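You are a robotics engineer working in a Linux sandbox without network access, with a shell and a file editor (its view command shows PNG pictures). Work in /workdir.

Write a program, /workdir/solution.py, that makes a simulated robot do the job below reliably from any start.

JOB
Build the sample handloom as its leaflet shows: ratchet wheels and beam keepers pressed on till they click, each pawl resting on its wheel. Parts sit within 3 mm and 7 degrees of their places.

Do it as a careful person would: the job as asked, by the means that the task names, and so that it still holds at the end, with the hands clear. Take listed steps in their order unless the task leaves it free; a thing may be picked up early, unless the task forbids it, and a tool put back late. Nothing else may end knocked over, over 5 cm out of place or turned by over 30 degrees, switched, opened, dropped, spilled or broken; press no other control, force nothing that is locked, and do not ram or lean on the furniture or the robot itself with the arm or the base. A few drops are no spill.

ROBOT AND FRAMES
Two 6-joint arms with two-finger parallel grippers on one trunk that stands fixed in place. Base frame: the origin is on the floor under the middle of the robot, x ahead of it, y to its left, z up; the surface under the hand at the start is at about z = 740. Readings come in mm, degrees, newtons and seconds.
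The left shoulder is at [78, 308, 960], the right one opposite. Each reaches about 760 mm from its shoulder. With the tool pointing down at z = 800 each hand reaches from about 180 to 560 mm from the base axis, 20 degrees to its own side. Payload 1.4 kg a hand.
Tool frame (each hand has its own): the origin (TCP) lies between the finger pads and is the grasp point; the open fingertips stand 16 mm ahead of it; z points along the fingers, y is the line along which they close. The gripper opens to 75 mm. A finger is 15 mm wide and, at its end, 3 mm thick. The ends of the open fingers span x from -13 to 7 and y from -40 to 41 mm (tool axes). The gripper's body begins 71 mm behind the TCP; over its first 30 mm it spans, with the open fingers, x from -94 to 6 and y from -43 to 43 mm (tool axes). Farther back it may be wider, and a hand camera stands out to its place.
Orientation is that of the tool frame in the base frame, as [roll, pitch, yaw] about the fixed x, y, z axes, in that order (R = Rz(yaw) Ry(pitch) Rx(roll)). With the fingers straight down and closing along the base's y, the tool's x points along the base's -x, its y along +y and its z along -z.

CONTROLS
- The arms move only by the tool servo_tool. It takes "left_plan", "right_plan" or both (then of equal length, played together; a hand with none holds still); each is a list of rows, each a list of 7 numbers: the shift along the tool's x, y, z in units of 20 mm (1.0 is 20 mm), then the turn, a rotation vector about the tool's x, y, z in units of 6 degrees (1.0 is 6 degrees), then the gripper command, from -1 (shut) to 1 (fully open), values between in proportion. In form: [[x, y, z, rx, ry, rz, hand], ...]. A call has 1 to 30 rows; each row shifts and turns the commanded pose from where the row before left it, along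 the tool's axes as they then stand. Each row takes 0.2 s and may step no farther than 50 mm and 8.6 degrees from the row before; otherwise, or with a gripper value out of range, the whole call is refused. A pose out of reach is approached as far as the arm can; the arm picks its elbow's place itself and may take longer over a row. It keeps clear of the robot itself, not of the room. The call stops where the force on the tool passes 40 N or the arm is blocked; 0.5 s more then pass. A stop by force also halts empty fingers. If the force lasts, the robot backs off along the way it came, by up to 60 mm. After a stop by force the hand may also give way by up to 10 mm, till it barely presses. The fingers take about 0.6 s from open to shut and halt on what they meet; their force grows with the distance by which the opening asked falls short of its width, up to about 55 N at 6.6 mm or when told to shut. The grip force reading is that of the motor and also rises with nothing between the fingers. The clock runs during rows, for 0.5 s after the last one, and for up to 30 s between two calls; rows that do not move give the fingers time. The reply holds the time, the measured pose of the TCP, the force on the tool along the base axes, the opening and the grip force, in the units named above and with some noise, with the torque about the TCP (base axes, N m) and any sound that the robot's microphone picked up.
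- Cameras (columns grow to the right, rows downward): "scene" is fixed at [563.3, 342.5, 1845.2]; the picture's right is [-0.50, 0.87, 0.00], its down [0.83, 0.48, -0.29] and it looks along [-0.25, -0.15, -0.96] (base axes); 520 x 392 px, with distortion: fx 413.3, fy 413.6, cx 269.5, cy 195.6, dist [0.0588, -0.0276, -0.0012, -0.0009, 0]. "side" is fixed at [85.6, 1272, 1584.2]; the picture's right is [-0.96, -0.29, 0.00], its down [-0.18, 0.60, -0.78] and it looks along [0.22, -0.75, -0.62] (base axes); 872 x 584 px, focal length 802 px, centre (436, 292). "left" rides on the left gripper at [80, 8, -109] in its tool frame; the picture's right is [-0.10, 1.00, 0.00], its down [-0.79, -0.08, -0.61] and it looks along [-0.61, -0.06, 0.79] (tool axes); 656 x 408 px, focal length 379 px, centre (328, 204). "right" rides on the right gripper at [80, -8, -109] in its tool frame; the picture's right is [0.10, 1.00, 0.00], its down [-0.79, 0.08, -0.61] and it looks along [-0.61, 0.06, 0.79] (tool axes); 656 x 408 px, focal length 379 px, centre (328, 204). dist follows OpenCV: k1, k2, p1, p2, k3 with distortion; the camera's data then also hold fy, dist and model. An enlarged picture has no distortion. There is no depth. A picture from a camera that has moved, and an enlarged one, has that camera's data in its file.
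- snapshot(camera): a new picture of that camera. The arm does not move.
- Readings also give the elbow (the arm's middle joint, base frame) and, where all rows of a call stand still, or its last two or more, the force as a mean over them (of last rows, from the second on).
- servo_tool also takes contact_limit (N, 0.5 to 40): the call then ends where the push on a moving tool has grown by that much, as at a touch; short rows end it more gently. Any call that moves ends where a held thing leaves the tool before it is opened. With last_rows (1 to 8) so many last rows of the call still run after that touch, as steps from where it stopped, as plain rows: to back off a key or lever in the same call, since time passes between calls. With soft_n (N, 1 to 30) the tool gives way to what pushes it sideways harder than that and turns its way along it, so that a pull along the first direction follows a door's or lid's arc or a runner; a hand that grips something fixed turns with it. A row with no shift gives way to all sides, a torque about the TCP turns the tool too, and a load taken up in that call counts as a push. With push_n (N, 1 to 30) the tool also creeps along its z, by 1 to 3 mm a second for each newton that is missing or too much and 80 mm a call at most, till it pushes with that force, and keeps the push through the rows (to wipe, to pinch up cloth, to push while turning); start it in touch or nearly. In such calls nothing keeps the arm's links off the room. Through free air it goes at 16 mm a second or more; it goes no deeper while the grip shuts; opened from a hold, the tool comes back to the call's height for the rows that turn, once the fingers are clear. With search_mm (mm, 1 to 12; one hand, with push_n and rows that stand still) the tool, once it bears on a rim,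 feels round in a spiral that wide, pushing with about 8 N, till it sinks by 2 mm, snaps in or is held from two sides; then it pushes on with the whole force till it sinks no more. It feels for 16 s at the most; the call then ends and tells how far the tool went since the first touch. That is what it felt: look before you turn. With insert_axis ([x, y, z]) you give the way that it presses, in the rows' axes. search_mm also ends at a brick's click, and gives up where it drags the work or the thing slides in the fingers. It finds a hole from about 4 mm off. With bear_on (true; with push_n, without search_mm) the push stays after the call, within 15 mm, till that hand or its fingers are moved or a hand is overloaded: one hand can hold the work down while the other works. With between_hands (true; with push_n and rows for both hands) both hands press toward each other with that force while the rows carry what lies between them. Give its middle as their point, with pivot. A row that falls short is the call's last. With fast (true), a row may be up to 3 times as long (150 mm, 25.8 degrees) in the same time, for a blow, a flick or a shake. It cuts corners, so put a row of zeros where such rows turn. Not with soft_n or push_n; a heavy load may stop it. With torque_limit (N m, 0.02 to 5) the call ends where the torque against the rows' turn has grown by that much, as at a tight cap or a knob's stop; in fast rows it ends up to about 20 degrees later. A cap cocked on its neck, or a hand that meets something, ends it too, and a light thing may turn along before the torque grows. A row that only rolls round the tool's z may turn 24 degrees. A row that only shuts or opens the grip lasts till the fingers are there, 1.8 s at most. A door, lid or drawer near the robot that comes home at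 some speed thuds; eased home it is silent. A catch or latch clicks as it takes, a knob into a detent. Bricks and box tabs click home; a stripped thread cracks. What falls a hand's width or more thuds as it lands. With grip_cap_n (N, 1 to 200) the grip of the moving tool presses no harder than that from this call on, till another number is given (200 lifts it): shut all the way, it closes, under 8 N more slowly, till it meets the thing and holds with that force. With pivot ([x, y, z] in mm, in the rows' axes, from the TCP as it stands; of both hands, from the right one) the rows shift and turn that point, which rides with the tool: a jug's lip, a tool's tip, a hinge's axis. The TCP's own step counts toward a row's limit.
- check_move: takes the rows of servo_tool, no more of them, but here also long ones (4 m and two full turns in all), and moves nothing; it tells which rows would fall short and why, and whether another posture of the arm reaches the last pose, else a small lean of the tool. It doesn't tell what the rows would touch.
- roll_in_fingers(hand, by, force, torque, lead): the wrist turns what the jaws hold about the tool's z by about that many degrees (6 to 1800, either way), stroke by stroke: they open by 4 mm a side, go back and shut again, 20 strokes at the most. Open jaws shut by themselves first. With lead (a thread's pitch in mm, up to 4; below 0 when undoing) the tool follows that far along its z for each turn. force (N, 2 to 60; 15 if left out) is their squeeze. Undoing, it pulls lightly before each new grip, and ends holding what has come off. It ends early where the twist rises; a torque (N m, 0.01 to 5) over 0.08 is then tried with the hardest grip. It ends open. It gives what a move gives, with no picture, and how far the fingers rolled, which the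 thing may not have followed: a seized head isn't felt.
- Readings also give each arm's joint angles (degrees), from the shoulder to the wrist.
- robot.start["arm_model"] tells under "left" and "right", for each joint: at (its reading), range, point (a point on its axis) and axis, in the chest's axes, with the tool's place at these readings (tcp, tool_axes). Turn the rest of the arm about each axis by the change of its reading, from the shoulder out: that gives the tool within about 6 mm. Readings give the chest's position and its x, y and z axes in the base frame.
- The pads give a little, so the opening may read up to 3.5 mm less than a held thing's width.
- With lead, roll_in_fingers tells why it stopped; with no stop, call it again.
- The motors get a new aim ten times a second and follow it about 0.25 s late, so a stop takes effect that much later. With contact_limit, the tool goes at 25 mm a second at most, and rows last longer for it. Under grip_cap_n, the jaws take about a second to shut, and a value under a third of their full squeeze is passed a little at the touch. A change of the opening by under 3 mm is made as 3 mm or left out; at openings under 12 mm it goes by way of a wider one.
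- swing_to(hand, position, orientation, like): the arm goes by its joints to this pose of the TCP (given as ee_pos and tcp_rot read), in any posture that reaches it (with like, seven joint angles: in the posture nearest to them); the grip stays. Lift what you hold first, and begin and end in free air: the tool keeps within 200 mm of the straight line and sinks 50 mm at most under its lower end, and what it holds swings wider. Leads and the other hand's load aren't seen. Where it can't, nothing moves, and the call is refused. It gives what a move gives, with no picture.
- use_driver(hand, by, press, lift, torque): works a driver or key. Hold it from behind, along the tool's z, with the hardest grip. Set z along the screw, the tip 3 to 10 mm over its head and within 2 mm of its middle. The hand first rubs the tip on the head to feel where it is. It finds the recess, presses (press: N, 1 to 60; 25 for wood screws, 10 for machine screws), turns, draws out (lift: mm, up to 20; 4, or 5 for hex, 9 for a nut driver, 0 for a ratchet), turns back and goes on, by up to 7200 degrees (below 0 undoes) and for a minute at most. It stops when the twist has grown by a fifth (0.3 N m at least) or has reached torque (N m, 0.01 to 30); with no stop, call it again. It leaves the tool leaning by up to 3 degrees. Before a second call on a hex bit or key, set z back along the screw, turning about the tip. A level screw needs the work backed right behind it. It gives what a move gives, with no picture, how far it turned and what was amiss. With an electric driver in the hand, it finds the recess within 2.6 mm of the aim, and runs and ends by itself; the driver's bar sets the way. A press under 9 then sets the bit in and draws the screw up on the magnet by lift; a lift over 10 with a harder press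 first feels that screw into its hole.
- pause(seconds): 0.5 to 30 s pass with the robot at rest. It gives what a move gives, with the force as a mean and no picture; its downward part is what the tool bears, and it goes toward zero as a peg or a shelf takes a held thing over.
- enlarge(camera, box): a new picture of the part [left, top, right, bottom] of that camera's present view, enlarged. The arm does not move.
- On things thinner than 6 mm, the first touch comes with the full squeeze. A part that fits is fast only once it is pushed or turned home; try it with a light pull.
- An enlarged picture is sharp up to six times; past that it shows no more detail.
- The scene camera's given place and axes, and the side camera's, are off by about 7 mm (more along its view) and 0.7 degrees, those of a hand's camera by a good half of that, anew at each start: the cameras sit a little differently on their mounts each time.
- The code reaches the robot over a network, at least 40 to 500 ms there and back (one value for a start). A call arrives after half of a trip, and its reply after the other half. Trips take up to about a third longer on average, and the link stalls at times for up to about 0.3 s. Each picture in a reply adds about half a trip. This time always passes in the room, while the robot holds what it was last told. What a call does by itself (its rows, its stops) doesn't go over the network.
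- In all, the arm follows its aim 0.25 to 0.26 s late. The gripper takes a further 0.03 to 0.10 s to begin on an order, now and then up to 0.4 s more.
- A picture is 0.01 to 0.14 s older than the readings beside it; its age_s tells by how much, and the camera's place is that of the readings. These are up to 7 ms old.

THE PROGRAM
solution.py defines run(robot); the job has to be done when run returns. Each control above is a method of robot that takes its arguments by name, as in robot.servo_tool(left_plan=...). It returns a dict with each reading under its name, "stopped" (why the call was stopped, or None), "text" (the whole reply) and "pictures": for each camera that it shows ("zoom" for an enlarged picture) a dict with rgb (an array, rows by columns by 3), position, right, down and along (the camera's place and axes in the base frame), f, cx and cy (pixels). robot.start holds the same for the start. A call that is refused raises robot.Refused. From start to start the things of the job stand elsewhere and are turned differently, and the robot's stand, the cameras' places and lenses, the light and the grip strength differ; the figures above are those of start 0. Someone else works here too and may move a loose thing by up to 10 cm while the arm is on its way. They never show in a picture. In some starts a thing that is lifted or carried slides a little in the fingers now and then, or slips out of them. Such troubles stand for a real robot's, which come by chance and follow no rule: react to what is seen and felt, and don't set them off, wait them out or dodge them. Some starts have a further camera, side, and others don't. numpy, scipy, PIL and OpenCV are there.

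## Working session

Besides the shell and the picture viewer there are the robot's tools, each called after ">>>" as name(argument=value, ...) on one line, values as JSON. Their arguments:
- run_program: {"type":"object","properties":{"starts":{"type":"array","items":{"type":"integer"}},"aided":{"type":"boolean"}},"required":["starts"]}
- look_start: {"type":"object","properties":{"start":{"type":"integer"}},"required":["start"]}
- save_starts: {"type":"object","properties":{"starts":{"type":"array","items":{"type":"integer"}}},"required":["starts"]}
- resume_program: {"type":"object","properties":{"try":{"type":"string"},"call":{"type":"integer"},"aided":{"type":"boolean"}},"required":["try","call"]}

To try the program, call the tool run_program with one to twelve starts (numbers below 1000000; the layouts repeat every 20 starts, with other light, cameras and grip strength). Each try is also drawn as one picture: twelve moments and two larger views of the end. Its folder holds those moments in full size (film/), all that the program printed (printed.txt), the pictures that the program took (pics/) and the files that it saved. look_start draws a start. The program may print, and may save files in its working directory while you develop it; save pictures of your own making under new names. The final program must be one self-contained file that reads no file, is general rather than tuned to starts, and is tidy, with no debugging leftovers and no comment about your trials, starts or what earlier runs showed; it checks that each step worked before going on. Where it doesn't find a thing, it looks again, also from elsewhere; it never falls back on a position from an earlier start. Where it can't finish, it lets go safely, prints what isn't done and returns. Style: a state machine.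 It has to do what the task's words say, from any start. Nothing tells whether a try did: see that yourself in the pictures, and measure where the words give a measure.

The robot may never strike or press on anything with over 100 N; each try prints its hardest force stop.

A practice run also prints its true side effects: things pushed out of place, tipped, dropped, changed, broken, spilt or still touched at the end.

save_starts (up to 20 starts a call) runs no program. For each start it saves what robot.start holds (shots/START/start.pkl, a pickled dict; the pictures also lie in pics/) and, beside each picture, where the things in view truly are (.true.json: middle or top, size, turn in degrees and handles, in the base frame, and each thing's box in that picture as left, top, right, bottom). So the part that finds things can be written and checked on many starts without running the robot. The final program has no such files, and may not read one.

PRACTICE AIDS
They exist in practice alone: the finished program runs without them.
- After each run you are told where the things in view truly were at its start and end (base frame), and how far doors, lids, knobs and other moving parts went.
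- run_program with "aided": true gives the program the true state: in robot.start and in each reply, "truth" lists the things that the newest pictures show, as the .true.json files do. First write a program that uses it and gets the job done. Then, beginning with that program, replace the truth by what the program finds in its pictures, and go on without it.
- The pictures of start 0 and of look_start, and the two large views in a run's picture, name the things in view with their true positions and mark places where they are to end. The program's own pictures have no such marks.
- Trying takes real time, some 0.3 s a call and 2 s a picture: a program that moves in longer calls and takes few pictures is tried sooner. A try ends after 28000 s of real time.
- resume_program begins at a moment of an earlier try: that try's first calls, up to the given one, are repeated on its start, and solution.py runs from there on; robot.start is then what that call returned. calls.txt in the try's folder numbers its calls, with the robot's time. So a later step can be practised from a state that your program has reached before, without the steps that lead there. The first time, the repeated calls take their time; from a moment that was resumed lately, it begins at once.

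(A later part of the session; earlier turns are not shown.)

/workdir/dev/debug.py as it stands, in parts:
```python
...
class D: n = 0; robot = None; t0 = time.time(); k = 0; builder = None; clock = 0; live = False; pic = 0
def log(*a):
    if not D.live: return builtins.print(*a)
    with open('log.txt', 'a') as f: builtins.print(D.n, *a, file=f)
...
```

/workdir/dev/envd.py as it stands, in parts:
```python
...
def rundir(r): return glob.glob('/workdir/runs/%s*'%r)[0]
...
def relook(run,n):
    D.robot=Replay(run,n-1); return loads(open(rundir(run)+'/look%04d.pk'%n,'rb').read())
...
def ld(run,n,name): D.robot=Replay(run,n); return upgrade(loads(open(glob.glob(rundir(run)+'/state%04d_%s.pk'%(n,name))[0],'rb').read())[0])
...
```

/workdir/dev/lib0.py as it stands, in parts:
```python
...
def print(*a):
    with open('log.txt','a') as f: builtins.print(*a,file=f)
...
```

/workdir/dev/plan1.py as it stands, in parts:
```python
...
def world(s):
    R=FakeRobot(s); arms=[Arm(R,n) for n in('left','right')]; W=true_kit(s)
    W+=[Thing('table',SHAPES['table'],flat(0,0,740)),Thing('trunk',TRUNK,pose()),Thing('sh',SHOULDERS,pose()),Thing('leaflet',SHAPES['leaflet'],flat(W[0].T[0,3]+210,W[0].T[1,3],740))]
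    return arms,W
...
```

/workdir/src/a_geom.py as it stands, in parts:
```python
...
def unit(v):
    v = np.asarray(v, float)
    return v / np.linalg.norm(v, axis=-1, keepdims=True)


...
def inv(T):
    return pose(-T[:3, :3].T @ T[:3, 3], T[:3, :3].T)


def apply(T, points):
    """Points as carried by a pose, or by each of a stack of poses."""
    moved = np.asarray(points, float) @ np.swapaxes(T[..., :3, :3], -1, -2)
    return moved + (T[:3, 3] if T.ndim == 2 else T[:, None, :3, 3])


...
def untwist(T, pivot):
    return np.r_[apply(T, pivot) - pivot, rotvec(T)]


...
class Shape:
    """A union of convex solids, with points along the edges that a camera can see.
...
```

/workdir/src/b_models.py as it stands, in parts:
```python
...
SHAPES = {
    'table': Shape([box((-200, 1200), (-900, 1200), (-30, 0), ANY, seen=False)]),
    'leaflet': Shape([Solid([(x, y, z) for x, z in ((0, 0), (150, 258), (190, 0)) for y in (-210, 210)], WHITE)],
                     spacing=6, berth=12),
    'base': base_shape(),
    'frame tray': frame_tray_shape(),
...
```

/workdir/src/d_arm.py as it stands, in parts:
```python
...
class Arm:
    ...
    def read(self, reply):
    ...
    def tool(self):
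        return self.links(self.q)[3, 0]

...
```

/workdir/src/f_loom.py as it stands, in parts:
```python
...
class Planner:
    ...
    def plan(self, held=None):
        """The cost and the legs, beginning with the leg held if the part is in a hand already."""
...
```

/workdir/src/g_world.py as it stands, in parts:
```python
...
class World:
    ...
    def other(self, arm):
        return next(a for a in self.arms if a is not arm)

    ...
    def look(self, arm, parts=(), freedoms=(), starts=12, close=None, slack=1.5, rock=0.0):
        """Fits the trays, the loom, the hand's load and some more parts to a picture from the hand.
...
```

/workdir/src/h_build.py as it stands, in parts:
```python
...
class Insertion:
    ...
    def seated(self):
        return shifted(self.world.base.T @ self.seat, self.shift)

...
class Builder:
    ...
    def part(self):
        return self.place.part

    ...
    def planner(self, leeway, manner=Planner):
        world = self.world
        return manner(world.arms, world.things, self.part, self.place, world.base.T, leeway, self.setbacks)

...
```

```bash
cd /workdir && cat src/d_arm.py; cat dev/debug.py; cat dev/sum.sh
```

```text
# ---------------------------------------------------------------- the arms

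OPEN = 75.0
TIP = np.array([0, 0, 16.0])
WRIST, LENS = np.array([-44, 0, -166.3]), np.array([80, 0, -109.0])
DOWN = np.diag([-1.0, 1, -1])
UPPER_ARM, FOREARM, WRIST_DROP = np.array([0, 0, 264.0]), np.array([-60, 0, 245.0]), np.array([0, 0, 74.0])
STIFFNESS = np.array([80, 80, 80, 12, 10, 10]) * 1000.0
LOWEST, HIGHEST = np.array([-120, -85, 22, -87, -85, -116]), np.array([120, 115, 170, 87, 85, 116])


def finger_shape(s):
    """In the tool's axes, with the pad on the plane y = 0."""
    def cut(back, thick):
        return [(x, s * y, 15.8 - back) for x in (6.1, -5.5 - 0.84 * back) for y in (0.04 * back - 0.4, thick)]
    cuts = [cut(0, 2.3), cut(28, 7.0), cut(52, 17.1), cut(72, 25.6)]
    lines = [(cuts[0][0], cuts[0][1]), (cuts[0][1], cuts[1][1]), (cuts[1][1], cuts[2][1]), (cut(8, 0)[2], cuts[2][2])]
    solids = [Solid(a + b, GREY, seen=False) for a, b in ((cuts[0], cuts[1]), (cuts[1], cuts[3]))]
    return Shape(solids + [box((-94, 6), (0, s * 26), (-71, -54), GREY, seen=False)],
                 lines=lines, spacing=1.5, fringe=1.0)


def robot_shape(solids, berth=8.0):
    return Shape(solids, fringe=4.0, berth=berth, spacing=6)


FINGERS = mirrored(finger_shape)
PALM = robot_shape([box((-94, 6), (-43, 43), (-86, -60), ANY)], berth=3.0)
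HAND = robot_shape([rod((-44, 0, 0), Z, (-200, -86), 30, ANY), box((-100, -70), (-22, 22), (-125, -86), ANY),
                    box((-14, 75), (-12, 12), (-131, -116), ANY), box((70, 106), (-22, 22), (-140, -103), ANY)], berth=6.0)
LINKS = [robot_shape([rod(ORIGIN, Z, (0, 295), 36, ANY)]),
         robot_shape([rod((-45, 0, 0), Z, (-30, 275), 44, ANY)]),
         robot_shape([box((-35, 35), (-40, 40), (-45, 32), ANY), rod((0, 0, -74), X, (20, 100), 34, ANY)])]
TRUNK = Shape([box((-78.5, 163.5), (-432, 432), (797, 860), ANY)], spacing=8, fringe=3.0, berth=4.0)
SHOULDERS = robot_shape([rod((-15, 0, 0), Z, (860, 1500), 30, ANY)]
                        + mirrored(lambda s: rod((65, s * 300, 0), Z, (860, 1000), 55, ANY)))


def frames(q):
    """For rows of joint angles: the poses of upper arm, forearm, wrist and tool, from the arm's foot."""
    T = np.tile(np.eye(4), (4, len(q), 1, 1))
    swing = turns(Z, q[:, 0])
    R = [swing @ turns(Y, pitch) for pitch in (q[:, 1], q[:, 1:3].sum(1), q[:, 1:4].sum(1) - 180)]
    T[:, :, :3, :3] = R + [R[2] @ turns(X, q[:, 4]) @ turns(Z, q[:, 5]) @ DOWN]
    T[0, :, :3, 3] = swing @ (20 * X)
    for k, reach in enumerate((R[0] @ UPPER_ARM, R[1] @ FOREARM, -R[2] @ WRIST_DROP - T[3, :, :3, :3] @ WRIST)):
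        T[k + 1, :, :3, 3] = T[k, :, :3, 3] + reach
    return T


def angles(T, spare=0.0):
    """Joint angles for a stack of tool poses given from the arm's foot; nan where over spare mm out of reach."""
    wrist = T[:, :3, 3] + T[:, :3, :3] @ WRIST
    swing = np.degrees(np.arctan2(wrist[:, 1], wrist[:, 0]))
    R = turns(Z, -swing) @ T[:, :3, :3] @ DOWN
    pitch, roll, spin = np.arctan2(R[:, 0, 2], R[:, 2, 2]), np.arcsin(-R[:, 1, 2].clip(-1, 1)), np.arctan2(*R[:, 1, :2].T)
    out = np.hypot(wrist[:, 0], wrist[:, 1]) - 20 + WRIST_DROP[2] * np.sin(pitch)
    up = wrist[:, 2] + WRIST_DROP[2] * np.cos(pitch)
    a, b, span = UPPER_ARM[2], np.linalg.norm(FOREARM), np.hypot(out, up)
    cosine = np.clip((span ** 2 - a * a - b * b) / (2 * a * b), -1, 0.992 if spare else 1)
    bend = np.where(span < a + b + spare, np.arccos(cosine), np.nan)
    shoulder = np.arctan2(out, up) - np.arctan2(b * np.sin(bend), a + b * np.cos(bend))
    elbow = bend + math.atan2(-FOREARM[0], FOREARM[2])
    return np.column_stack([swing, np.degrees([shoulder, elbow, pitch + math.pi - shoulder - elbow, roll, spin]).T])


def strain(q):
    """Grows as joints near their stops; inf beyond them."""
    room = np.nan_to_num(np.minimum(q - LOWEST, HIGHEST - q), nan=-1)
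    return np.where(room.min(-1) > 0, (np.maximum(1 - room / 22, 0) ** 2).sum(-1) * 4, np.inf)


def hand_pieces(tools, opening):
    """The two fingers, the palm and the rest of a hand, each with its poses for a stack of tool poses."""
    half = tools[:, :3, 1] * np.reshape(opening, (-1, 1)) / 2
    return [(FINGERS[0], shifted(tools, -half)), (FINGERS[1], shifted(tools, half)), (PALM, tools), (HAND, tools)]


def camera_pose(picture):
    u, _, vt = np.linalg.svd(np.array([picture['right'], picture['down'], picture['along']]).T)
    return pose(picture['position'], u @ vt)


class Arm:
    """One arm. All poses are true ones: the readings are put right by what its camera has seen."""

    # Sigmas of the joints' offsets in degrees, and of the foot's shift in mm and its lean in degrees.
    DOUBT = np.array([1.5, 1.5, 1.5, 3, 3, 3, 10, 10, 6, 0.4, 0.4])

    def __init__(self, robot, name):
        self.robot, self.name, self.side = robot, name, 1 if name == 'left' else -1
        self.nominal, self.parked = pose((60, self.side * 300, 960)), np.array([self.side * 95.0, -15, 105, 60, 0, 0])
        self.forget()
        self.load, self.grip, self.flush, self.width = None, None, None, 0.0
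        self.asked, self.squeeze = OPEN, 200
        self.clicked = self.watching = False
        self.read(robot.start)
        self.aim = self.q
        self.mount = self.nominal_mount = inv(self.tool) @ camera_pose(robot.start['pictures'][name])

    def forget(self):
        self.errors, self.spread = np.zeros(11), np.diag(self.DOUBT ** 2)
        self.sightings, self.local = [], np.eye(4)

    def read(self, reply):
        self.reply = reply
        R = Rotation.from_euler('xyz', reply[self.name + '_tcp_rot'], degrees=True).as_matrix()
        self.q = angles((inv(self.nominal) @ pose(reply[self.name + '_ee_pos'], R))[None], np.inf)[0]
        self.opening = reply[self.name + '_opening']
        self.force = np.array(reply[self.name + '_contact_force'])
        heard = str(reply.get('heard'))
        self.clicked = (self.clicked or 'snap' in heard or 'click' in heard) and 'pop' not in heard
        self.carry()

    def carry(self):
        if self.load:
            self.load.T = self.tool @ self.grip

    def foot(self, errors):
        return self.nominal @ pose(errors[6:9], rot(np.radians([errors[9], errors[10], 0])))

    def links(self, q):
        return self.local @ self.foot(self.errors) @ frames(np.atleast_2d(q) + self.errors[:6])

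    def joints(self, T, spare=0.0):
        """The readings at which the tool stands at a pose, or at each of a stack of poses."""
        q = angles((inv(self.local @ self.foot(self.errors)) @ T).reshape(-1, 4, 4), spare) - self.errors[:6]
        return q.reshape(T.shape[:-2] + (6,))

    @property
    def tool(self):
        return self.links(self.q)[3, 0]

    @property
    def aimed(self):
        return self.links(self.aim)[3, 0]

    @property
    def raised(self):
        """The readings with the hand drawn up from where it is."""
        return np.r_[self.q[0], self.parked[1:5], self.q[5]]

    def pieces(self, q, opening):
        """The arm's shapes, each with its poses for the rows of q: the hand's first, the upper arm last."""
        links = self.links(q)
        return hand_pieces(links[3], opening) + list(zip(LINKS, links))[::-1]

    def body(self, q=None, opening=None):
        pieces = self.pieces(self.q if q is None else q, self.opening if opening is None else opening)
        return [Thing(self.name + ' arm', shape, T[0]) for shape, T in pieces]

    def camera(self, q, errors):
        return self.foot(errors) @ frames(q[None] + errors[:6])[3, 0] @ self.mount

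    def camera_doubt(self):
        """A root of the covariance of where the camera is, as a twist about the TCP."""
        here, pivot = inv(self.camera(self.q, self.errors)), self.tool[:3, 3]
        J = np.array([untwist(self.camera(self.q, self.errors + 0.1 * e) @ here, pivot) * 10 for e in np.eye(11)]).T
        return np.linalg.cholesky(J @ self.spread @ J.T + np.diag(np.r_[[1.5] * 3, [0.005] * 3] ** 2))

    @property
    def unfamiliar(self):
        """Whether the arm stands free in a posture unlike those that its errors were found in."""
        return all(np.abs(q - self.q).max() > 22 for q, *_ in self.sightings) and apart(self.tool, self.aimed)[0] < 4

    def learn(self, seen, covariance):
        """Takes in one more true pose of the camera, and solves for the arm's errors anew."""
        noise = covariance + np.diag(np.r_[[0.8] * 3, [0.003] * 3] ** 2)
        self.sightings.append((self.q, seen, self.tool[:3, 3], np.linalg.inv(np.linalg.cholesky(noise))))

        def misses(errors):
            return np.concatenate([weight @ untwist(T @ inv(self.camera(q, errors)), pivot)
                                   for q, T, pivot, weight in self.sightings] + [errors / self.DOUBT])
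        best = least_squares(misses, self.errors, loss='soft_l1', f_scale=2.0, max_nfev=20)
        self.errors, self.spread = best.x, np.linalg.inv(best.jac.T @ best.jac)

    def play(self, qs, pressing=False):
        """Runs through rows of joint angles. An arm that presses on something may well be blocked by it."""
        poses = frames(np.vstack([self.aim, qs]))[3]
        steps = np.linalg.inv(poses[:-1]) @ poses[1:]
        rows = np.column_stack([steps[:, :3, 3] / 20, np.degrees(rotvec(steps)) / 6,
                                np.full(len(steps), 2 * self.asked / OPEN - 1)])
        for first in range(0, len(rows), 30):
            plan = {self.name + '_plan': rows[first:first + 30].tolist()}
            self.read(self.robot.servo_tool(**plan, grip_cap_n=self.squeeze))
            if self.reply['stopped']:
                self.aim = self.q
                if pressing and 'blocked' in self.reply['stopped']:
                    return
                raise Setback(f'the {self.name} arm was stopped: {self.reply["stopped"]}')
        self.aim = qs[-1]

    def towards(self, T):
        """The readings for a pose or a stack of poses, or for as near to them as the stretched arm gets."""
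        q = self.joints(T, 15.0)
        if not np.isfinite(q).all():
            raise Setback('the way is out of reach')
        return q

    def slide(self, goal, step=12.0):
        """Moves the aim straight to goal; against something that holds it, the tool stays behind and presses."""
        self.play(self.towards(line(self.aimed, goal, step)))

    def settle(self, goal, within=1.0, tries=4):
        """In free air: goes straight to goal, and trims away what the joints' friction leaves."""
        self.slide(goal)
        for _ in range(tries):
            distance, turned = apart(self.tool, goal)
            if distance < within and turned < 0.5 * within:
                break
            self.aim = self.towards(between(goal, self.tool, 0.7))
            self.slide(goal)

    def levers(self, point, q):
        """How a point that rides with the tool moves, in mm for a radian of each joint."""
        tools = self.links(np.vstack([q, q + np.eye(6)]))[3]
        return np.degrees(apply(tools[1:], apply(inv(tools[0]), [point]))[:, 0] - point)

    def compliance(self, point):
        """How far such a point gives way, in mm for each newton."""
        levers = self.levers(point, self.q)
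        return levers.T / STIFFNESS @ levers

    def strained(self, tool, pushes):
        """The aim with which the soft joints, held at the pose tool, push with some forces, each at its point."""
        q = self.towards(tool)
        return q + sum(np.degrees(self.levers(point, q) @ force / STIFFNESS) for point, force in pushes)

    def bear(self, tool, pushes):
        goal = np.clip(self.strained(tool, pushes), LOWEST, HIGHEST)
        distance, turned = apart(self.aimed, self.links(goal)[3, 0])
        rows = max(distance / 4, turned / 2, np.abs(goal - self.aim).max() / 2.5)
        self.play(np.linspace(self.aim, goal, 2 + int(rows))[1:], pressing=True)

    def jaws(self, opening, squeeze=200):
        self.asked, self.squeeze = float(np.clip(opening, 0, OPEN)), squeeze
        self.play(np.tile(self.aim, (3 if squeeze == 200 else 6, 1)))

    def relax(self):
        """Takes the aim back to where the tool is, and forgets a load that is no longer between the fingers."""
        self.bear(self.tool, [])
        self.jaws(self.asked, self.squeeze)
        if self.opening < self.width - 4:
            self.load = None

    def seize(self, goal, opening, width):
        """Brings the fingers to a pose and shuts them. Tells whether they met something of that width.

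        Fingers that land on something before they are there are tried a little to either side."""
        self.jaws(opening)
        for aside in (0, 2.5, -2.5):
            self.settle(goal @ pose((0, aside, -18)), 1.5)
            self.settle(goal @ pose(aside * Y))
            if (inv(goal) @ self.tool)[2, 3] > -3.5:
                break
        self.jaws(0)
        return -5 < self.opening - width < 2.5

    def take(self, part, grip):
        self.load, self.grip, self.flush, self.width, part.holder = part, grip, grip, self.opening, None

    @property
    def burden(self):
        """The newtons that draw the tool down from its aim."""
        return (self.aimed[2, 3] - self.tool[2, 3]) / self.compliance(self.tool[:3, 3])[2, 2]

    def set_down(self, most):
        """Lowers the load by up to so many mm, till it rests on something. In the first 12, the joints' friction turns round."""
        self.slide(shifted(self.aimed, -12 * Z), step=4.0)
        lag = self.tool[2, 3] - self.aimed[2, 3]
        for _ in np.arange(12, most, 4.0):
            self.slide(shifted(self.aimed, -4 * Z))
            if self.tool[2, 3] - self.aimed[2, 3] > lag + 5.5:
                break
        self.slide(shifted(self.tool, -2 * Z), step=5.0)

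    def let_go(self, opening):
        """Opens the fingers and draws them back."""
        self.load = None
        self.jaws(opening)
        self.slide(self.aimed @ pose(-45 * Z), step=8.0)

# ================================================================ DEV ONLY
import pickle, io, os, time, builtins, traceback, base64, zlib
np.set_printoptions(precision=1, suppress=True, linewidth=200)
_SH = dict(SHAPES); _SH.update(F0=FINGERS[0], F1=FINGERS[1], PALM=PALM, HAND=HAND, L0=LINKS[0], L1=LINKS[1], L2=LINKS[2], TRUNK=TRUNK, SHO=SHOULDERS)
_ID = {id(v): k for k, v in _SH.items()}
class D: n = 0; robot = None; t0 = time.time(); k = 0; builder = None; clock = 0; live = False; pic = 0
def log(*a):
    if not D.live: return builtins.print(*a)
    with open('log.txt', 'a') as f: builtins.print(D.n, *a, file=f)
class _P(pickle.Pickler):
    def persistent_id(s, o):
        if id(o) in _ID: return 'S' + _ID[id(o)]
        if isinstance(o, Spy): return 'robot'
        if isinstance(o, type) and globals().get(o.__name__) is o: return 'C' + o.__name__
class _U(pickle.Unpickler):
    def persistent_load(s, k): return D.robot if k == 'robot' else _SH[k[1:]] if k[0] == 'S' else globals()[k[1:]]
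View.screens = []
def dumps(o):
    b = io.BytesIO(); _P(b, 2).dump(o); return zlib.compress(b.getvalue())
def loads(b): return _U(io.BytesIO(zlib.decompress(b))).load()
def _slim(r): return {k: v for k, v in r.items() if k not in ('pictures', 'arm_model', 'truth')}
class Spy:
    def __init__(s, r): s.r = r; s.start = r.start; s.Refused = r.Refused; s.truth = r.start.get('truth')
    def __getattr__(s, name):
        f = getattr(s.r, name)
        def call(**kw):
            D.n += 1
            r = f(**kw)
            if r.get('truth'): s.truth = r['truth']
            if r.get('pictures'): D.pic = D.n; open('piclist.txt', 'a').write('%d\n' % D.n)
            D.clock = r.get('clock', D.clock)
            t = r.get('text', '')
            if r.get('stopped'): log('   STOPPED', r['stopped'])
            odd = [l for l in t.split('\n') if not l.startswith(('left_', 'right_', 'chest', 'left j', 'right j', 'clock'))]
            odd = [l for l in odd if not l.startswith(('stops so far', 'stopped in'))]
            if odd and name == 'servo_tool': log('   TEXT', odd, {k: v for k, v in r.items() if not k.startswith(('left', 'right', 'chest', 'clock', 'text', 'pictures', 'truth'))})
            with open('calls.pk', 'ab') as o: pickle.dump((D.n, name, kw, _slim(r)), o)
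            return r
        return call
_read = Arm.read
def _read2(s, r): _read(s, _slim(r))
Arm.read = _read2
def overlay(fit, view, gamma=.7):
    im = np.ascontiguousarray((255 * (view.rgb[:, :, ::-1] / 255) ** gamma).astype(np.uint8))
    for m in fit.marks:
        if m.view is view:
            for p, t in zip(m.pixels, m.trust): cv2.circle(im, tuple(int(round(c * 16)) for c in p), 14, (0, 255, 0) if t > .55 else (0, 0, 255), -1, cv2.LINE_AA, 4)
    return im
_fit = Fit.__init__
def _fit2(s, views, things, scene, freedoms, *a, **k):
    before = {t: t.T for t in list(things) + list(views)}; t0 = time.time()
    _fit(s, views, things, scene, freedoms, *a, **k)
    D.fit = s
    if getattr(D, 'quiet', False): return
    def mv(t):
        p = apply(before[t], t.shape.middle) if isinstance(t, Thing) else before[t][:3, 3]
        d = untwist(t.T @ inv(before[t]), p); return '%s %.1f' % (d[:3], np.degrees(np.linalg.norm(d[3:])))
    D.k += 1; own = [f.members[0] for f in freedoms if len(f.members) == 1 and f.basis.shape[1] == 6]
    log('   fit', D.k, 'W' if len(a) > 1 and a[:2] == (64, 160) else '', 'sc %.0f' % s.score, 'cam', mv(views[0]), '|', ' | '.join('%s %.2f/%d %s' % (t.name, s.support[t], s.count[t], mv(t) if i < 2 or t in own else '') for i, t in enumerate([t for t in things if s.count[t] or t in own])), '%.1fs' % (time.time() - t0))
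    if D.live:
        for i, v in enumerate(views[::-1][:3 if len(views) < 4 and D.n > 33 else 1]): cv2.imwrite('f%04d_%d.jpg' % (D.k, D.pic - i), overlay(s, v), [1, 80])
    D.fit = s
Fit.__init__ = _fit2
_play = Arm.play
def _play2(s, qs, **k):
    ok = _play(s, qs, **k)
    if D.live:
        with open('joints.pk', 'ab') as o: pickle.dump((D.n, s.name, np.array(qs), s.q, s.force, k), o)
    return ok
Arm.play = _play2
_look = World.look
def _look2(s, *a, **k):
    if D.live: open('look%04d.pk' % (D.n + 1), 'wb').write(dumps((s, a, k)))
    return _look(s, *a, **k)
World.look = _look2
def _wrap(name):
    f = getattr(Builder, name)
    def state(s, *a, **k):
        if D.live:
            open('state%04d_%s.pk' % (D.n, name), 'wb').write(dumps((s, name, D.n, D.k)))
            log('==', name, getattr(getattr(s, 'place', None), 'kind', ''), 'clock %.0f real %.0f' % (D.clock, time.time() - D.t0))
            if STOP and STOP(s, name): raise KeyboardInterrupt
        try: return f(s, *a, **k)
        except Setback as e: log('   SETBACK', e); raise
        except (ValueError, D.robot.Refused if hasattr(D.robot, 'Refused') else ValueError) as e: log('   SETBACK ERROR', traceback.format_exc()); raise
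        finally:
            if name == 'check' and s.part in s.world.built:
                w = s.world; log('   placed', *('%.1f' % v for v in apart(s.part.T, w.base.T @ w.built[s.part])))
                log('   play', ' '.join('%s%s' % (t.name[:4], (inv(w.base.T) @ t.T)[:3, 3] - T[:3, 3]) for t, T in w.built.items() if D.fit.count.get(t, 0) > 30))
    state.__name__ = name
    setattr(Builder, name, state)
import re as _re, inspect as _in
for _n in STATES: _wrap(_n)
def run(robot):
    D.robot = Spy(robot); D.live = True; D.t0 = time.time()
    try:
        if RESUME:
            b, name, D.n, D.k = loads(base64.b64decode(RESUME))
            D.robot.start = dict(robot.start, pictures={c: dict(p, rgb=np.zeros(p['rgb'], np.uint8)) for c, p in CAMS.items()})
            for old, new in zip(sum(b.steps, []), sum(leaflet_steps(), [])): old.fitting, old.T, old.home, old.settling = new.fitting, new.T, new.home, new.settling
            for p in b.places:
                if p.done and p.kind == 'pawl': b.world.built[p.part] = min(p.home @ kind_of('pawl').alike, key=lambda T: apart(T, b.world.built[p.part])[1])
            for a in b.world.arms: a.__dict__.setdefault('squeeze', 200); a.__dict__.setdefault('width', a.opening)
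            b.world.__dict__.setdefault('tinges',{c:[] for c in('scene','left','right')})
            b.world.__dict__.setdefault('anchors', {t: t.T for t in b.world.holders})
            for p in b.places: p.__dict__.setdefault('fast', p.done); p.__dict__.setdefault('pressed', False)
            for k, v in dict(setbacks=0, misses=[], rested=None, inspections=0, hauls=0, swapped=False).items(): b.__dict__.setdefault(k, v)
            if 'holding' not in b.__dict__:
                b.holding = next((l for l in [*b.legs, b.giving] if l and l.arm.load), None)
                if name not in ('insert', 'release'): b.insertion = None
            if getattr(b, 'insertion', None) and b.place: b.insertion.fitting = b.place.fitting
        else:
            b, name = Builder(D.robot), 'rise'
        D.builder = b
        if EXPERIMENT: EXPERIMENT(b, name)
        else: b.run(getattr(b, name))
    except KeyboardInterrupt: log('stopped on purpose')
    except Exception: log(traceback.format_exc()); builtins.print(traceback.format_exc()[-100:])
    log('END clock %.0f real %.0f' % (D.clock, time.time() - D.t0))
def true_of(name,near):
    ts=[t for t in (D.robot.truth or []) if name in t['name']]
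    return min(ts,key=lambda t:np.linalg.norm(np.array(t['centre'])-near)) if ts else None
def show(I,tag='',truth=False):
    a=I.arm; R=inv(I.frame)@a.tool@a.grip@inv(I.seated)@I.frame; t=''
    if truth:
        a.robot.snapshot(camera=a.name); t=true_of(a.load.name.split()[-1],a.load.T[:3,3]); t=t and (t['centre'],t['foot_top_z'],t['yaw'],t['tilt'])
    log(tag,'at',I.where(),'tilt',np.degrees(rotvec(R)),'F',a.force@I.frame[:3,:3],t)
def extra(a): return [l for l in a.reply['text'].split('\n') if not l.startswith(('left_','right_','chest','left j','right j'))]

def _trace(name, cls=Insertion):
    f = getattr(cls, name)
    def g(s, *a, **k):
        r = f(s, *a, **k)
        if name == 'lead': show(s, '      L')
        elif name == 'bear': show(s, '      B%.0f%s' % (a[0], np.array(a[1]) if len(a) > 1 else ''))
        elif name == 'measure': show(s, '    measure shift %s' % s.shift)
        elif name == 'hover': show(s, '    hover %s' % s.signs)
        elif name == 'attempt': log('    ATTEMPT', s.part.name, r)
        return r
    setattr(cls, name, g)
for _n in ('lead', 'bear', 'hover', 'measure', 'attempt'): _trace(_n)
_trace('attempt', Threading)
_cb = Press.bear
def _cb2(s, f):
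    _cb(s, f); a = s.arm
    log('      C%d' % f, 'tip', s.where() - s.foothold, 'open', a.opening, 'F', a.force @ s.world.base.T[:3, :3], 'off %.0f %.1f' % apart(a.tool, a.aimed), a.clicked)
Press.bear = _cb2

def _tr(cls, name, fmt):
    f = getattr(cls, name)
    def g(s, *a, **k):
        r = f(s, *a, **k)
        if name == 'guesses': r = list(r)
        log('   ' + name.upper(), fmt(s, r, *a)); return r
    setattr(cls, name, g)
_tr(Search, 'guesses', lambda s, r, v, c: (c, ['%.2f %s' % (x, T[:3, 3]) for x, T in sorted(r, key=lambda g: -g[0])[:1]]))
_tr(Search, 'examine', lambda s, r, g: ('%.2f' % r[0], 'from', g[:3, 3], 'to', r[1][:3, 3], 'up', r[1][2, :3].round(2).tolist()))
_tr(Builder, 'effort', lambda s, r, T: '%s %.0f %.1f' % (T[:2, 3], heading(T), r))
_tr(Planner, 'plan', lambda s, r, *a: '%s %.1f %s' % (s.part.name, r[0], [(l.arm.name, l.ending) for l in r[1]]))

_ident = Search.identify
def _ident2(s, views, guess):
    live, D.live, quiet = D.live, False, getattr(D, 'quiet', False)
    if live:
        pack = [(dict(v.__dict__, rgb=None, picture=None), cv2.imencode('.png', v.rgb.round().astype(np.uint8))[1]) for v in views]
        open('ident%04d.pk' % D.n, 'wb').write(dumps((s, pack, guess, D.robot.truth)))
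    D.quiet = True; t0 = time.time()
    try:
        r = _ident(s, views, guess); keep = s.part.T; s.polish(views, r[1]); s.part.T = keep
    finally: D.live, D.quiet = live, quiet
    if live:
        log('   ident %.0fs' % (time.time() - t0), [(int((m.trust > .55).sum()), len(m.trust)) for m in D.fit.marks])
        cv2.imwrite('z_id%04d.jpg' % D.n, np.hstack([cv2.resize(overlay(D.fit, v), (int(300 * v.size[0] / v.size[1]), 300)) for v in views]), [1, 80])
    return r
Search.identify = _ident2
#!/bin/bash
for d in /workdir/runs/$1_start*; do echo "-- ${d##*start}: $(grep -E 'ATTEMPT|placed|SETB|STOPP|Error' $d/log.txt | sed -E 's/ +/ /g; s/ATTEMPT //; s/(\.[0-9])[0-9]+/\1/g; s/ True/+/; s/ False/-/; s/^[0-9]+ placed/=/; s/ (side|beam)//' | cut -c1-90 | tr '\n' ';' | sed 's/;=/=/g' | cut -c1-${2:-700})"; done
```

```bash
cd /workdir && for d in runs/04[5-9]_start* runs/05*_start*; do [ -f $d/log.txt ] && { n=$(grep -c 'ATTEMPT heddle' $d/log.txt); [ $n -gt 0 ] && echo -n "${d##*/}:$n "; }; done; echo; cat dev/envd.py; cat dev/fake.py | head -60; ls runs/056_start172 | grep -E 'state' | tail -12
```

```text
046_start33:4 047_start21:1 047_start22:2 047_start26:2 047_start29:1 047_start31:2 047_start32:3 047_start34:1 047_start36:2 049_start40:1 049_start44:1 049_start45:1 049_start47:1 049_start48:1 049_start50:1 049_start55:1 050_start4:1 050_start60:1 050_start61:1 050_start62:1 050_start63:1 050_start69:1 050_start72:1 050_start73:1 050_start74:1 050_start77:1 051_start72:1 051_start73:1 051_start77:1 051_start78:1 051_start79:1 051_start86:1 051_start89:1 051_start95:1 051_start96:1 051_start99:1 052_start101:1 052_start102:1 052_start107:1 052_start108:1 052_start111:24 054_start140:1 054_start143:1 054_start145:1 054_start146:1 054_start147:1 054_start148:1 054_start152:1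 054_start154:1 054_start156:1 054_start159:1 054_start98:1 056_start160:1 056_start163:1 056_start165:2 056_start169:1 056_start171:1 056_start172:7 056_start173:1 056_start174:1 056_start179:1 
exec(open('/workdir/dev/env.py').read())
STATES=[];STOP=None
exec(compile(open('/workdir/dev/debug.py').read(),'debug','exec'))
def undist(p):
    Km=np.array([[p['f'],0,p['cx']-.5],[0,p.get('fy',p['f']),p['cy']-.5],[0,0,1]])
    q=dict(p); q['rgb']=cv2.undistort(p['rgb'],Km,np.array(p.get('dist',[0]*5)),None,K(p)); return q
def rundir(r): return glob.glob('/workdir/runs/%s*'%r)[0]
class Replay:
    "hands back the recorded pictures from call n on"
    def __init__(s,run,n=0):
        s.d=rundir(run); s.n=n; s.start={'pictures':{c:loadpic(None,sorted(glob.glob('/workdir/runs/*_start%s/pics/000_%s.png'%(s.d.split('start')[-1],c)))[0]) for c in('scene','left','right')}}
    def _next(s):
        ns=[int(x) for x in open(s.d+'/piclist.txt')]; fs=sorted([f for f in glob.glob(s.d+'/pics/*.png') if not os.path.basename(f).startswith('000_')],key=lambda f:int(os.path.basename(f).split('_')[0]))
        i=[k for k,n in enumerate(ns) if n>s.n][0]; s.n=ns[i]; f=fs[i-len(ns)]
        return {'pictures':{f.split('_')[-1][:-4]:loadpic(None,f)}}
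    def snapshot(s,**k): return s._next()
    def enlarge(s,**k): return s._next()
def upgrade(b):
    b.world.__dict__.setdefault('tinges',{c:[] for c in('scene','left','right')})
    b.world.__dict__.setdefault('anchors', {t: t.T for t in b.world.holders})
    for p in b.places: p.__dict__.setdefault('fast', p.done); p.__dict__.setdefault('pressed', False)
    return b
def state(run,n):
    D.robot=Replay(run,n); f=sorted(glob.glob(rundir(run)+'/state%04d_*.pk'%n),key=os.path.getmtime)[0]; return upgrade(loads(open(f,'rb').read())[0])
def relook(run,n):
    D.robot=Replay(run,n-1); return loads(open(rundir(run)+'/look%04d.pk'%n,'rb').read())
def calls(run):
    out=[];f=open(rundir(run)+'/calls.pk','rb')
    try:
        while 1: out.append(pickle.load(f))
    except EOFError: return out
def stream(run,name):
    out=[];f=open(rundir(run)+'/'+name,'rb')
    try:
        while 1: out.append(pickle.load(f))
    except EOFError: return out
def ld(run,n,name): D.robot=Replay(run,n); return upgrade(loads(open(glob.glob(rundir(run)+'/state%04d_%s.pk'%(n,name))[0],'rb').read())[0])
def why(arm,things,tool,opening,away):
    for tag,T in (('at',tool),('back',tool@pose(-45*Z)),('away',shifted(tool,away))):
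        q=arm.joints(T); s=''
        if np.isfinite(q).all():
            rs=sorted((Mover(arm,[t],opening).obstacles.room(arm.pieces([q],opening)[:-1])[0],t.name) for t in things)[:2]
            s='%s guard %.1f'%([(round(float(r),1),n) for r,n in rs],Mover.guard(arm,[q],opening)[0])
        print('  ',tag,q,'%.1f'%strain(q),s)
exec(open('/workdir/dev/envd.py').read())
class Fake:
    "perfect kinematics, the same pictures again and again: only good for finding exceptions"
    class Refused(Exception): pass
    def __init__(s,world,run):
        s.w=world; s.start=Replay(run).start; s.truth=None
        s.T={a.name:a.nominal@frames(a.aim[None])[3,0] for a in world.arms}; s.o={a.name:a.opening for a in world.arms}
    def servo_tool(s,**k):
        for h in s.T:
            for r in k.get(h+'_plan',[]):
                s.T[h]=s.T[h]@pose(np.array(r[:3])*20,rot(np.radians(np.array(r[3:6])*6))); s.o[h]=max((r[6]+1)*37.5,13)
        out={'stopped':None}
        for h,T in s.T.items(): out.update({h+'_ee_pos':T[:3,3],h+'_tcp_rot':Rotation.from_matrix(T[:3,:3]).as_euler('xyz',degrees=True),h+'_opening':s.o[h],h+'_contact_force':[0,0,0]})
        return out
    def snapshot(s,camera): return {'pictures':{camera:s.start['pictures'][camera]}}
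    def enlarge(s,camera,box): return {'pictures':{'zoom':s.start['pictures'][camera]}}
def faked(run,n):
    b=state(run,n); f=Fake(b.world,run); b.world.robot=f; D.robot=f
    for a in b.world.arms: a.robot=f
    return b
state1784_plan.pk
state1784_spot.pk
state1794_grasp.pk
state1802_weigh.pk
state1803_carry.pk
state1803_plan.pk
state1806_insert.pk
state1842_release.pk
state1844_check.pk
state1847_choose.pk
state1847_inspect.pk
state1877_finish.pk
```

```bash
cd /workdir && cat > dev/t.py <<'E'
exec(open('/workdir/dev/envd.py').read())
import re
for d in sorted(glob.glob('/workdir/runs/056_start*'))+sorted(glob.glob('/workdir/runs/054_start*'))+['/workdir/runs/052_start111']:
    L=[l for l in open(d+'/log.txt') if '== insert heddle' in l]
    if not L: continue
    n=int(L[0].split()[0]); run=os.path.basename(d)
    try: b=ld(run,n,'insert')
    except Exception as e: print(run,e); continue
    I=b.insertion; a=I.arm; o=b.world.other(a); p=apply(I.frame,(0,0,I.fitting.entry))
    f=lambda eye:(unit(eye-p)@I.seated[:3,:3]).round(2).tolist()
    print(run,open(d+'/log.txt').read().count('ATTEMPT heddle'),a.name,o.watching,'watch',f((o.tool@o.mount)[:3,3]),'%.0f'%np.linalg.norm((o.tool@o.mount)[:3,3]-p),'hand',f((a.tool@a.mount)[:3,3]),'above',f(b.world.overhead[:3,3]))
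E
python3 dev/t.py
```

```text
056_start160 1 left True watch [0.13, -0.97, 0.21] 409 hand [-0.44, 0.04, 0.9] above [-0.2, 0.25, 0.95]
056_start163 1 left True watch [0.97, 0.13, 0.21] 409 hand [-0.38, 0.04, 0.92] above [-0.22, -0.2, 0.96]
056_start165 2 left True watch [0.14, -0.97, 0.21] 403 hand [-0.46, 0.02, 0.89] above [-0.21, -0.12, 0.97]
056_start169 1 left True watch [-0.0, -0.91, 0.42] 408 hand [-0.45, 0.03, 0.89] above [0.21, -0.1, 0.97]
056_start171 1 left True watch [0.02, -0.98, 0.21] 329 hand [-0.42, 0.04, 0.9] above [-0.26, -0.04, 0.97]
056_start172 7 left True watch [-0.96, -0.19, 0.21] 331 hand [-0.33, 0.0, 0.94] above [-0.21, -0.03, 0.98]
056_start173 1 left True watch [0.01, -0.98, 0.21] 484 hand [-0.46, 0.05, 0.89] above [-0.24, 0.1, 0.96]
056_start174 1 left True watch [0.86, 0.29, 0.43] 330 hand [-0.46, 0.04, 0.89] above [0.09, 0.25, 0.96]
056_start179 1 left True watch [0.08, -0.98, 0.21] 408 hand [-0.48, 0.01, 0.88] above [0.09, -0.02, 1.0]
054_start140 1 left True watch [0.15, -0.97, 0.21] 407 hand [-0.42, 0.03, 0.91] above [-0.24, 0.2, 0.95]
054_start143 1 left True watch [0.9, 0.11, 0.43] 410 hand [-0.37, 0.04, 0.93] above [-0.28, -0.25, 0.93]
054_start145 1 left True watch [0.2, -0.95, 0.22] 407 hand [-0.44, 0.02, 0.9] above [-0.18, -0.41, 0.9]
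054_start146 1 left True watch [0.2, -0.96, 0.21] 327 hand [-0.47, 0.03, 0.88] above [-0.36, 0.08, 0.93]
054_start147 1 left True watch [0.18, -0.96, 0.2] 330 hand [-0.43, 0.06, 0.9] above [0.15, 0.14, 0.98]
054_start148 1 left True watch [0.97, 0.12, 0.21] 404 hand [-0.45, 0.04, 0.89] above [-0.05, 0.21, 0.98]
054_start152 1 left True watch [0.96, 0.19, 0.21] 332 hand [-0.36, 0.03, 0.93] above [-0.15, -0.31, 0.94]
054_start154 1 left True watch [-0.93, -0.32, 0.2] 408 hand [-0.44, 0.04, 0.9] above [-0.02, -0.19, 0.98]
054_start156 1 left True watch [0.98, 0.01, 0.22] 409 hand [-0.47, 0.04, 0.88] above [-0.05, -0.25, 0.97]
054_start159 1 left True watch [0.08, -0.9, 0.42] 407 hand [-0.45, 0.03, 0.89] above [-0.25, -0.23, 0.94]
054_start98 1 left True watch [0.16, -0.96, 0.21] 329 hand [-0.45, 0.04, 0.89] above [0.04, 0.21, 0.98]
052_start111 24 left True watch [-0.28, -0.94, 0.21] 252 hand [-0.43, 0.04, 0.9] above [-0.24, -0.26, 0.94]
```

```bash
cd /workdir && grep -nE '== (insert|release|weigh|carry) heddle|ATTEMPT heddle' runs/056_start172/log.txt | cut -c1-80; ls runs/056_start172 | grep look | tail -32 | tr '\n' ' '; cat dev/env.py | head -30
```

```text
1011:1245 == weigh heddle clock 1811 real 1569
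1015:1246 == carry heddle clock 1811 real 1572
1017:1249 == insert heddle clock 1824 real 1580
1055:1289     ATTEMPT heddle False
1137:1374     ATTEMPT heddle False
1229:1469     ATTEMPT heddle False
1299:1540     ATTEMPT heddle False
1393:1636     ATTEMPT heddle False
1477:1723     ATTEMPT heddle False
1531:1778     ATTEMPT heddle True
1533:1779 == release heddle clock 2364 real 2110
look1202.pk look1213.pk look1225.pk look1231.pk look1237.pk look1246.pk look1248.pk look1252.pk look1294.pk look1379.pk look1473.pk look1544.pk look1641.pk look1727.pk look1782.pk look1788.pk look1794.pk look1803.pk look1805.pk look1809.pk look1838.pk look1845.pk look1848.pk look1851.pk look1854.pk look1857.pk look1860.pk look1863.pk look1866.pk look1869.pk look1872.pk look1875.pk import re,json,glob,pickle,sys,time,os
os.environ.setdefault('OPENBLAS_NUM_THREADS','1')
exec(open('/workdir/dev/meas.py').read())
for _f in sorted(glob.glob('/workdir/src/[b-y]_*.py')): exec(compile(open(_f).read(),_f,'exec'))
_s=open('/workdir/dev/pm.py').read(); exec(_s[_s.index('def draw'):_s.index('def layout')])
def kit(base,lt,rt):
    W=[Thing('base',SHAPES['base'],flat(base[0],base[1],762,base[2]))]
    for n,p in(('frame tray',lt),('fittings tray',rt)):
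        T=flat(p[0],p[1],740,p[2]); W.append(Thing(n,SHAPES[n],T)); W+=[Thing(k,SHAPES[k],T@P) for k,P in PACKING[n]]
    return W
def truth(s):
    seen={}
    for f in glob.glob(f'/workdir/shots/{s%20}/pics/*.true.json'):
        for t in json.load(open(f))['things']: seen[(t['name'],tuple(t['centre']))]=t
    return list(seen.values())
def true_kit(s):
    T=truth(s); g=lambda n:[t for t in T if t['name']==n][0]; f=lambda n,o=0:g(n)['centre'][:2]+[g(n)['yaw']+o]
    return kit(f('loom base'),f('plain loom side'),f('sample shuttle',90))
def read_pose(r,h): return pose(r[h+'_ee_pos'],Rotation.from_euler('xyz',r[h+'_tcp_rot'],degrees=True).as_matrix())
class FakeRobot:
    def __init__(s,n=0): s.start=pickle.load(open(f'/workdir/shots/{n}/start.pkl','rb'))
def hulls(view,things,im=None,col=(0,255,0),gamma=.6):
    if im is None: im=np.ascontiguousarray((255*(view.rgb[:,:,::-1]/255)**gamma).astype(np.uint8))
    for t in things:
        for s in t.shape.solids:
            u,d=view.project(apply(t.T,s.corners))
            if d.min()>20: cv2.polylines(im,[(cv2.convexHull(u.astype(np.float32))*4).astype(np.int32)],True,col,1,cv2.LINE_AA,2)
    return im
```

```bash
cd /workdir && cat > dev/t.py <<'E'
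exec(open('/workdir/dev/envd.py').read())
D.quiet=True
old=SHAPES['heddle']
seams=[((s*61.5,-5,z),(s*61.5,5,z)) for s in(-1,1) for z in(12.5,77.3)]
new=Shape(old.solids,lines=seams)
new2=Shape(old.solids,lines=seams*2)
for tag,shape,reset in (('old',old,0),('reset',old,1),('seams',new,0),('seams2',new2,0),('seams2+reset',new2,1)):
    grip=None; out=[]
    for n in (1246,1248,1252,1294,1379,1473,1544,1641,1727):
        w,a,k=relook('056_start172',n); arm=a[0]; arm.load.shape=shape
        if grip is not None: arm.grip=arm.flush if reset and n>1252 else grip
        fit=w.look(*a,**k); grip=arm.grip
        s=untwist(arm.grip@inv(arm.flush),np.zeros(3))
        out.append('%.1f,%.1f,%.1f°/%.2f'%(s[0],s[2],np.degrees(s[4]),fit.support[arm.load]))
    print(tag,' '.join(out),flush=True)
E
time python3 dev/t.py
```

```text
old -0.1,0.2,0.8°/0.98 0.1,2.1,-0.5°/0.97 7.9,1.4,-0.7°/0.87 3.6,5.9,-2.6°/0.87 -1.0,9.2,-0.6°/0.89 0.8,9.9,0.4°/0.90 -1.7,10.3,0.4°/0.90 1.1,9.5,1.1°/0.90 -1.4,9.8,1.2°/0.92
reset -0.1,0.2,0.8°/0.98 0.1,2.1,-0.5°/0.97 7.9,1.4,-0.7°/0.87 2.0,7.0,-1.9°/0.85 1.6,5.5,-1.1°/0.88 3.9,4.7,0.0°/0.91 -1.0,8.9,-0.1°/0.89 3.0,6.2,0.6°/0.88 0.3,7.3,2.1°/0.87
seams -0.1,0.2,0.8°/0.98 0.1,2.6,-0.9°/0.93 5.6,2.1,0.3°/0.84 3.7,5.1,-2.4°/0.86 -0.9,8.8,-0.7°/0.86 0.8,9.5,0.3°/0.88 -2.6,10.2,1.3°/0.91 -1.3,11.1,2.7°/0.92 -2.7,11.3,3.7°/0.89
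seams2 -0.1,0.2,0.8°/0.98 0.1,1.9,-0.1°/0.97 -3.2,-0.9,0.2°/0.86 -2.7,-0.4,0.1°/0.80 -4.3,-1.2,1.7°/0.88 -2.5,-1.0,2.4°/0.86 -3.8,-1.2,2.5°/0.87 -2.8,-1.0,3.3°/0.83 -4.2,-1.2,3.7°/0.86
seams2+reset -0.1,0.2,0.8°/0.98 0.1,1.9,-0.1°/0.97 -3.2,-0.9,0.2°/0.86 3.8,5.1,-2.4°/0.85 -4.3,-1.2,1.7°/0.88 5.6,4.5,-0.4°/0.87 -2.4,10.0,1.3°/0.89 4.7,4.7,0.1°/0.88 -4.1,-1.2,3.7°/0.86
real	1m16.746s
user	1m12.906s
sys	0m3.809s
```

```bash
cd /workdir && cat > dev/t.py <<'E'
exec(open('/workdir/dev/envd.py').read())
D.quiet=True
_log=log
def log(*a): pass
for st in sys.argv[1:]:
    run='056_start'+st; d=rundir(run)
    L=[l.split() for l in open(d+'/log.txt') if ' == ' in l]
    ns=[int(a[0]) for a,b in zip(L,L[1:]) if a[2]=='plan' and a[3]=='keeper' and b[2]=='spot']
    for n in ns:
        b=ld(run,n,'plan')
        if b.held: continue
        p=apply(b.part.T,b.part.shape.middle)
        if p[0]>235: continue
        t=time.time(); r=[]
        for leeway in (1.8,3.0):
            c,legs=b.planner(leeway).plan(None); r.append('%.1f %s'%(c,[(l.arm.name,l.ending) for l in legs]))
            if legs: break
        print(st,n,p,b.part.T[2,:3].round(1),r,flush=True)
E
(python3 dev/t.py 179 172 178 & python3 dev/t.py 174 176 169; wait); grep -hE 'PLAN keeper' runs/056_start{179,172,174,169}/log.txt | cut -c1-90 | head -50; cat dev/offs.py | head -20
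```

```text
179 736 [ 190.7 -276.8  764.5] [-0. -0.  1.] ["9.7 [('right', 'put down')]"]
179 1170 [167.8 -54.5 754.2] [-0.  1.  0.] ['inf []', 'inf []']
172 699 [ 234.7 -155.9  764.5] [-0.  0.  1.] ["2.5 [('right', 'place')]"]
172 727 [206.3 -45.2 753.3] [-0.  1.  0.] ["10.5 [('right', 'pass'), ('left', 'place')]"]
178 856 [ 206.9 -132.8  755.8] [-0.2 -1.   0. ] ["16.9 [('left', 'pass'), ('right', 'place')]"]
178 1018 [ 207.  -132.8  755.7] [-0.2 -1.   0. ] ["16.4 [('left', 'pass'), ('right', 'place')]"]
42    PLAN keeper 9.6 [('right', 'put down')]
42    PLAN keeper 7.7 [('right', 'put down')]
42    PLAN keeper 1.3 [('right', 'place')]
42    PLAN keeper 7.7 [('right', 'put down')]
42    PLAN keeper 9.3 [('right', 'put down')]
42    PLAN keeper 2.7 [('right', 'place')]
42    PLAN keeper 7.7 [('right', 'put down')]
42    PLAN keeper 4.5 [('right', 'place')]
736    PLAN keeper 9.7 [('right', 'put down')]
751    PLAN keeper 7.5 [('right', 'put down')]
765    PLAN keeper 0.5 [('left', 'place')]
785    PLAN keeper 0.2 [('left', 'place')]
894    PLAN keeper 2.9 [('right', 'place')]
909    PLAN keeper 2.2 [('right', 'place')]
964    PLAN keeper 7.7 [('right', 'put down')]
992    PLAN keeper 8.2 [('right', 'put down')]
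1006    PLAN keeper 7.2 [('right', 'put down')]
1023    PLAN keeper 1.0 [('left', 'place')]
1044    PLAN keeper 0.3 [('left', 'place')]
1107    PLAN keeper 4.7 [('right', 'place')]
1170    PLAN keeper 20.6 [('right', 'pass'), ('left', 'place')]
1189    PLAN keeper 10.6 [('right', 'pass'), ('left', 'place')]
1205    PLAN keeper 1.4 [('left', 'place')]
42    PLAN keeper 2.8 [('left', 'place')]
42    PLAN keeper 5.4 [('left', 'place')]
42    PLAN keeper 2.9 [('left', 'place')]
42    PLAN keeper 2.3 [('right', 'place')]
42    PLAN keeper 2.4 [('right', 'place')]
42    PLAN keeper 7.3 [('right', 'place')]
42    PLAN keeper 7.7 [('right', 'put down')]
42    PLAN keeper 7.7 [('right', 'put down')]
699    PLAN keeper 2.5 [('right', 'place')]
727    PLAN keeper 10.5 [('right', 'pass'), ('left', 'place')]
742    PLAN keeper 9.3 [('right', 'pass'), ('left', 'place')]
762    PLAN keeper 0.5 [('left', 'place')]
828    PLAN keeper 9.0 [('right', 'place')]
847    PLAN keeper 3.3 [('right', 'place')]
904    PLAN keeper 8.2 [('left', 'place')]
927    PLAN keeper 6.0 [('left', 'place')]
997    PLAN keeper 7.8 [('right', 'put down')]
1010    PLAN keeper 7.2 [('right', 'put down')]
1022    PLAN keeper 0.4 [('left', 'place')]
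1036    PLAN keeper 0.2 [('left', 'place')]
42    PLAN keeper 7.9 [('right', 'put down')]
42    PLAN keeper 7.7 [('right', 'put down')]
42    PLAN keeper 7.4 [('right', 'place')]
42    PLAN keeper 7.4 [('right', 'place')]
42    PLAN keeper 3.9 [('left', 'place')]
42    PLAN keeper 7.5 [('right', 'place')]
42    PLAN keeper 7.7 [('right', 'put down')]
TRUE={160:(345,172,-89),163:(343,245,-175),165:(482,307,-89),168:(413,201,-174),169:(421,214,-86),171:(536,208,-88),172:(341,250,-178),173:(418,177,-88),174:(421,236,166),176:(490,195,-12),178:(333,317,-83),179:(401,161,-91)}
SIDE={160:(325,614),163:(345,713),165:(436,741),168:(350,619),169:(389,659),171:(453,665),172:(301,682),173:(455,608),174:(417,708),176:(503,632),178:(362,766),179:(345,606)}
PAWL={160:(380,-223),163:(384,-120),165:(447,-94),168:(395,-188),169:(452,-183),171:(513,-174),172:(378,-122),173:(443,-217),174:(458,-131),176:(496,-183),178:(365,-76),179:(336,-243)}
def frame_of(w,s):
    "true -> mine"
    mid=lambda t:apply(t.T,t.shape.middle)[:2]
    a=np.array([mid(w.base),mid(w.named('plain side')[0]),min((mid(t) for t in w.named('pawl')),key=lambda p:np.linalg.norm(p-PAWL[s]))]); b=np.array([TRUE[s][:2],SIDE[s],PAWL[s]],float)
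    da,db=a[1]-a[2],b[1]-b[2]; yaw=np.degrees(np.arctan2(*da[::-1])-np.arctan2(*db[::-1]))
    R=turn(Z,yaw); return pose(np.r_[a[0],0]-R@np.r_[b[0],0],R)
```

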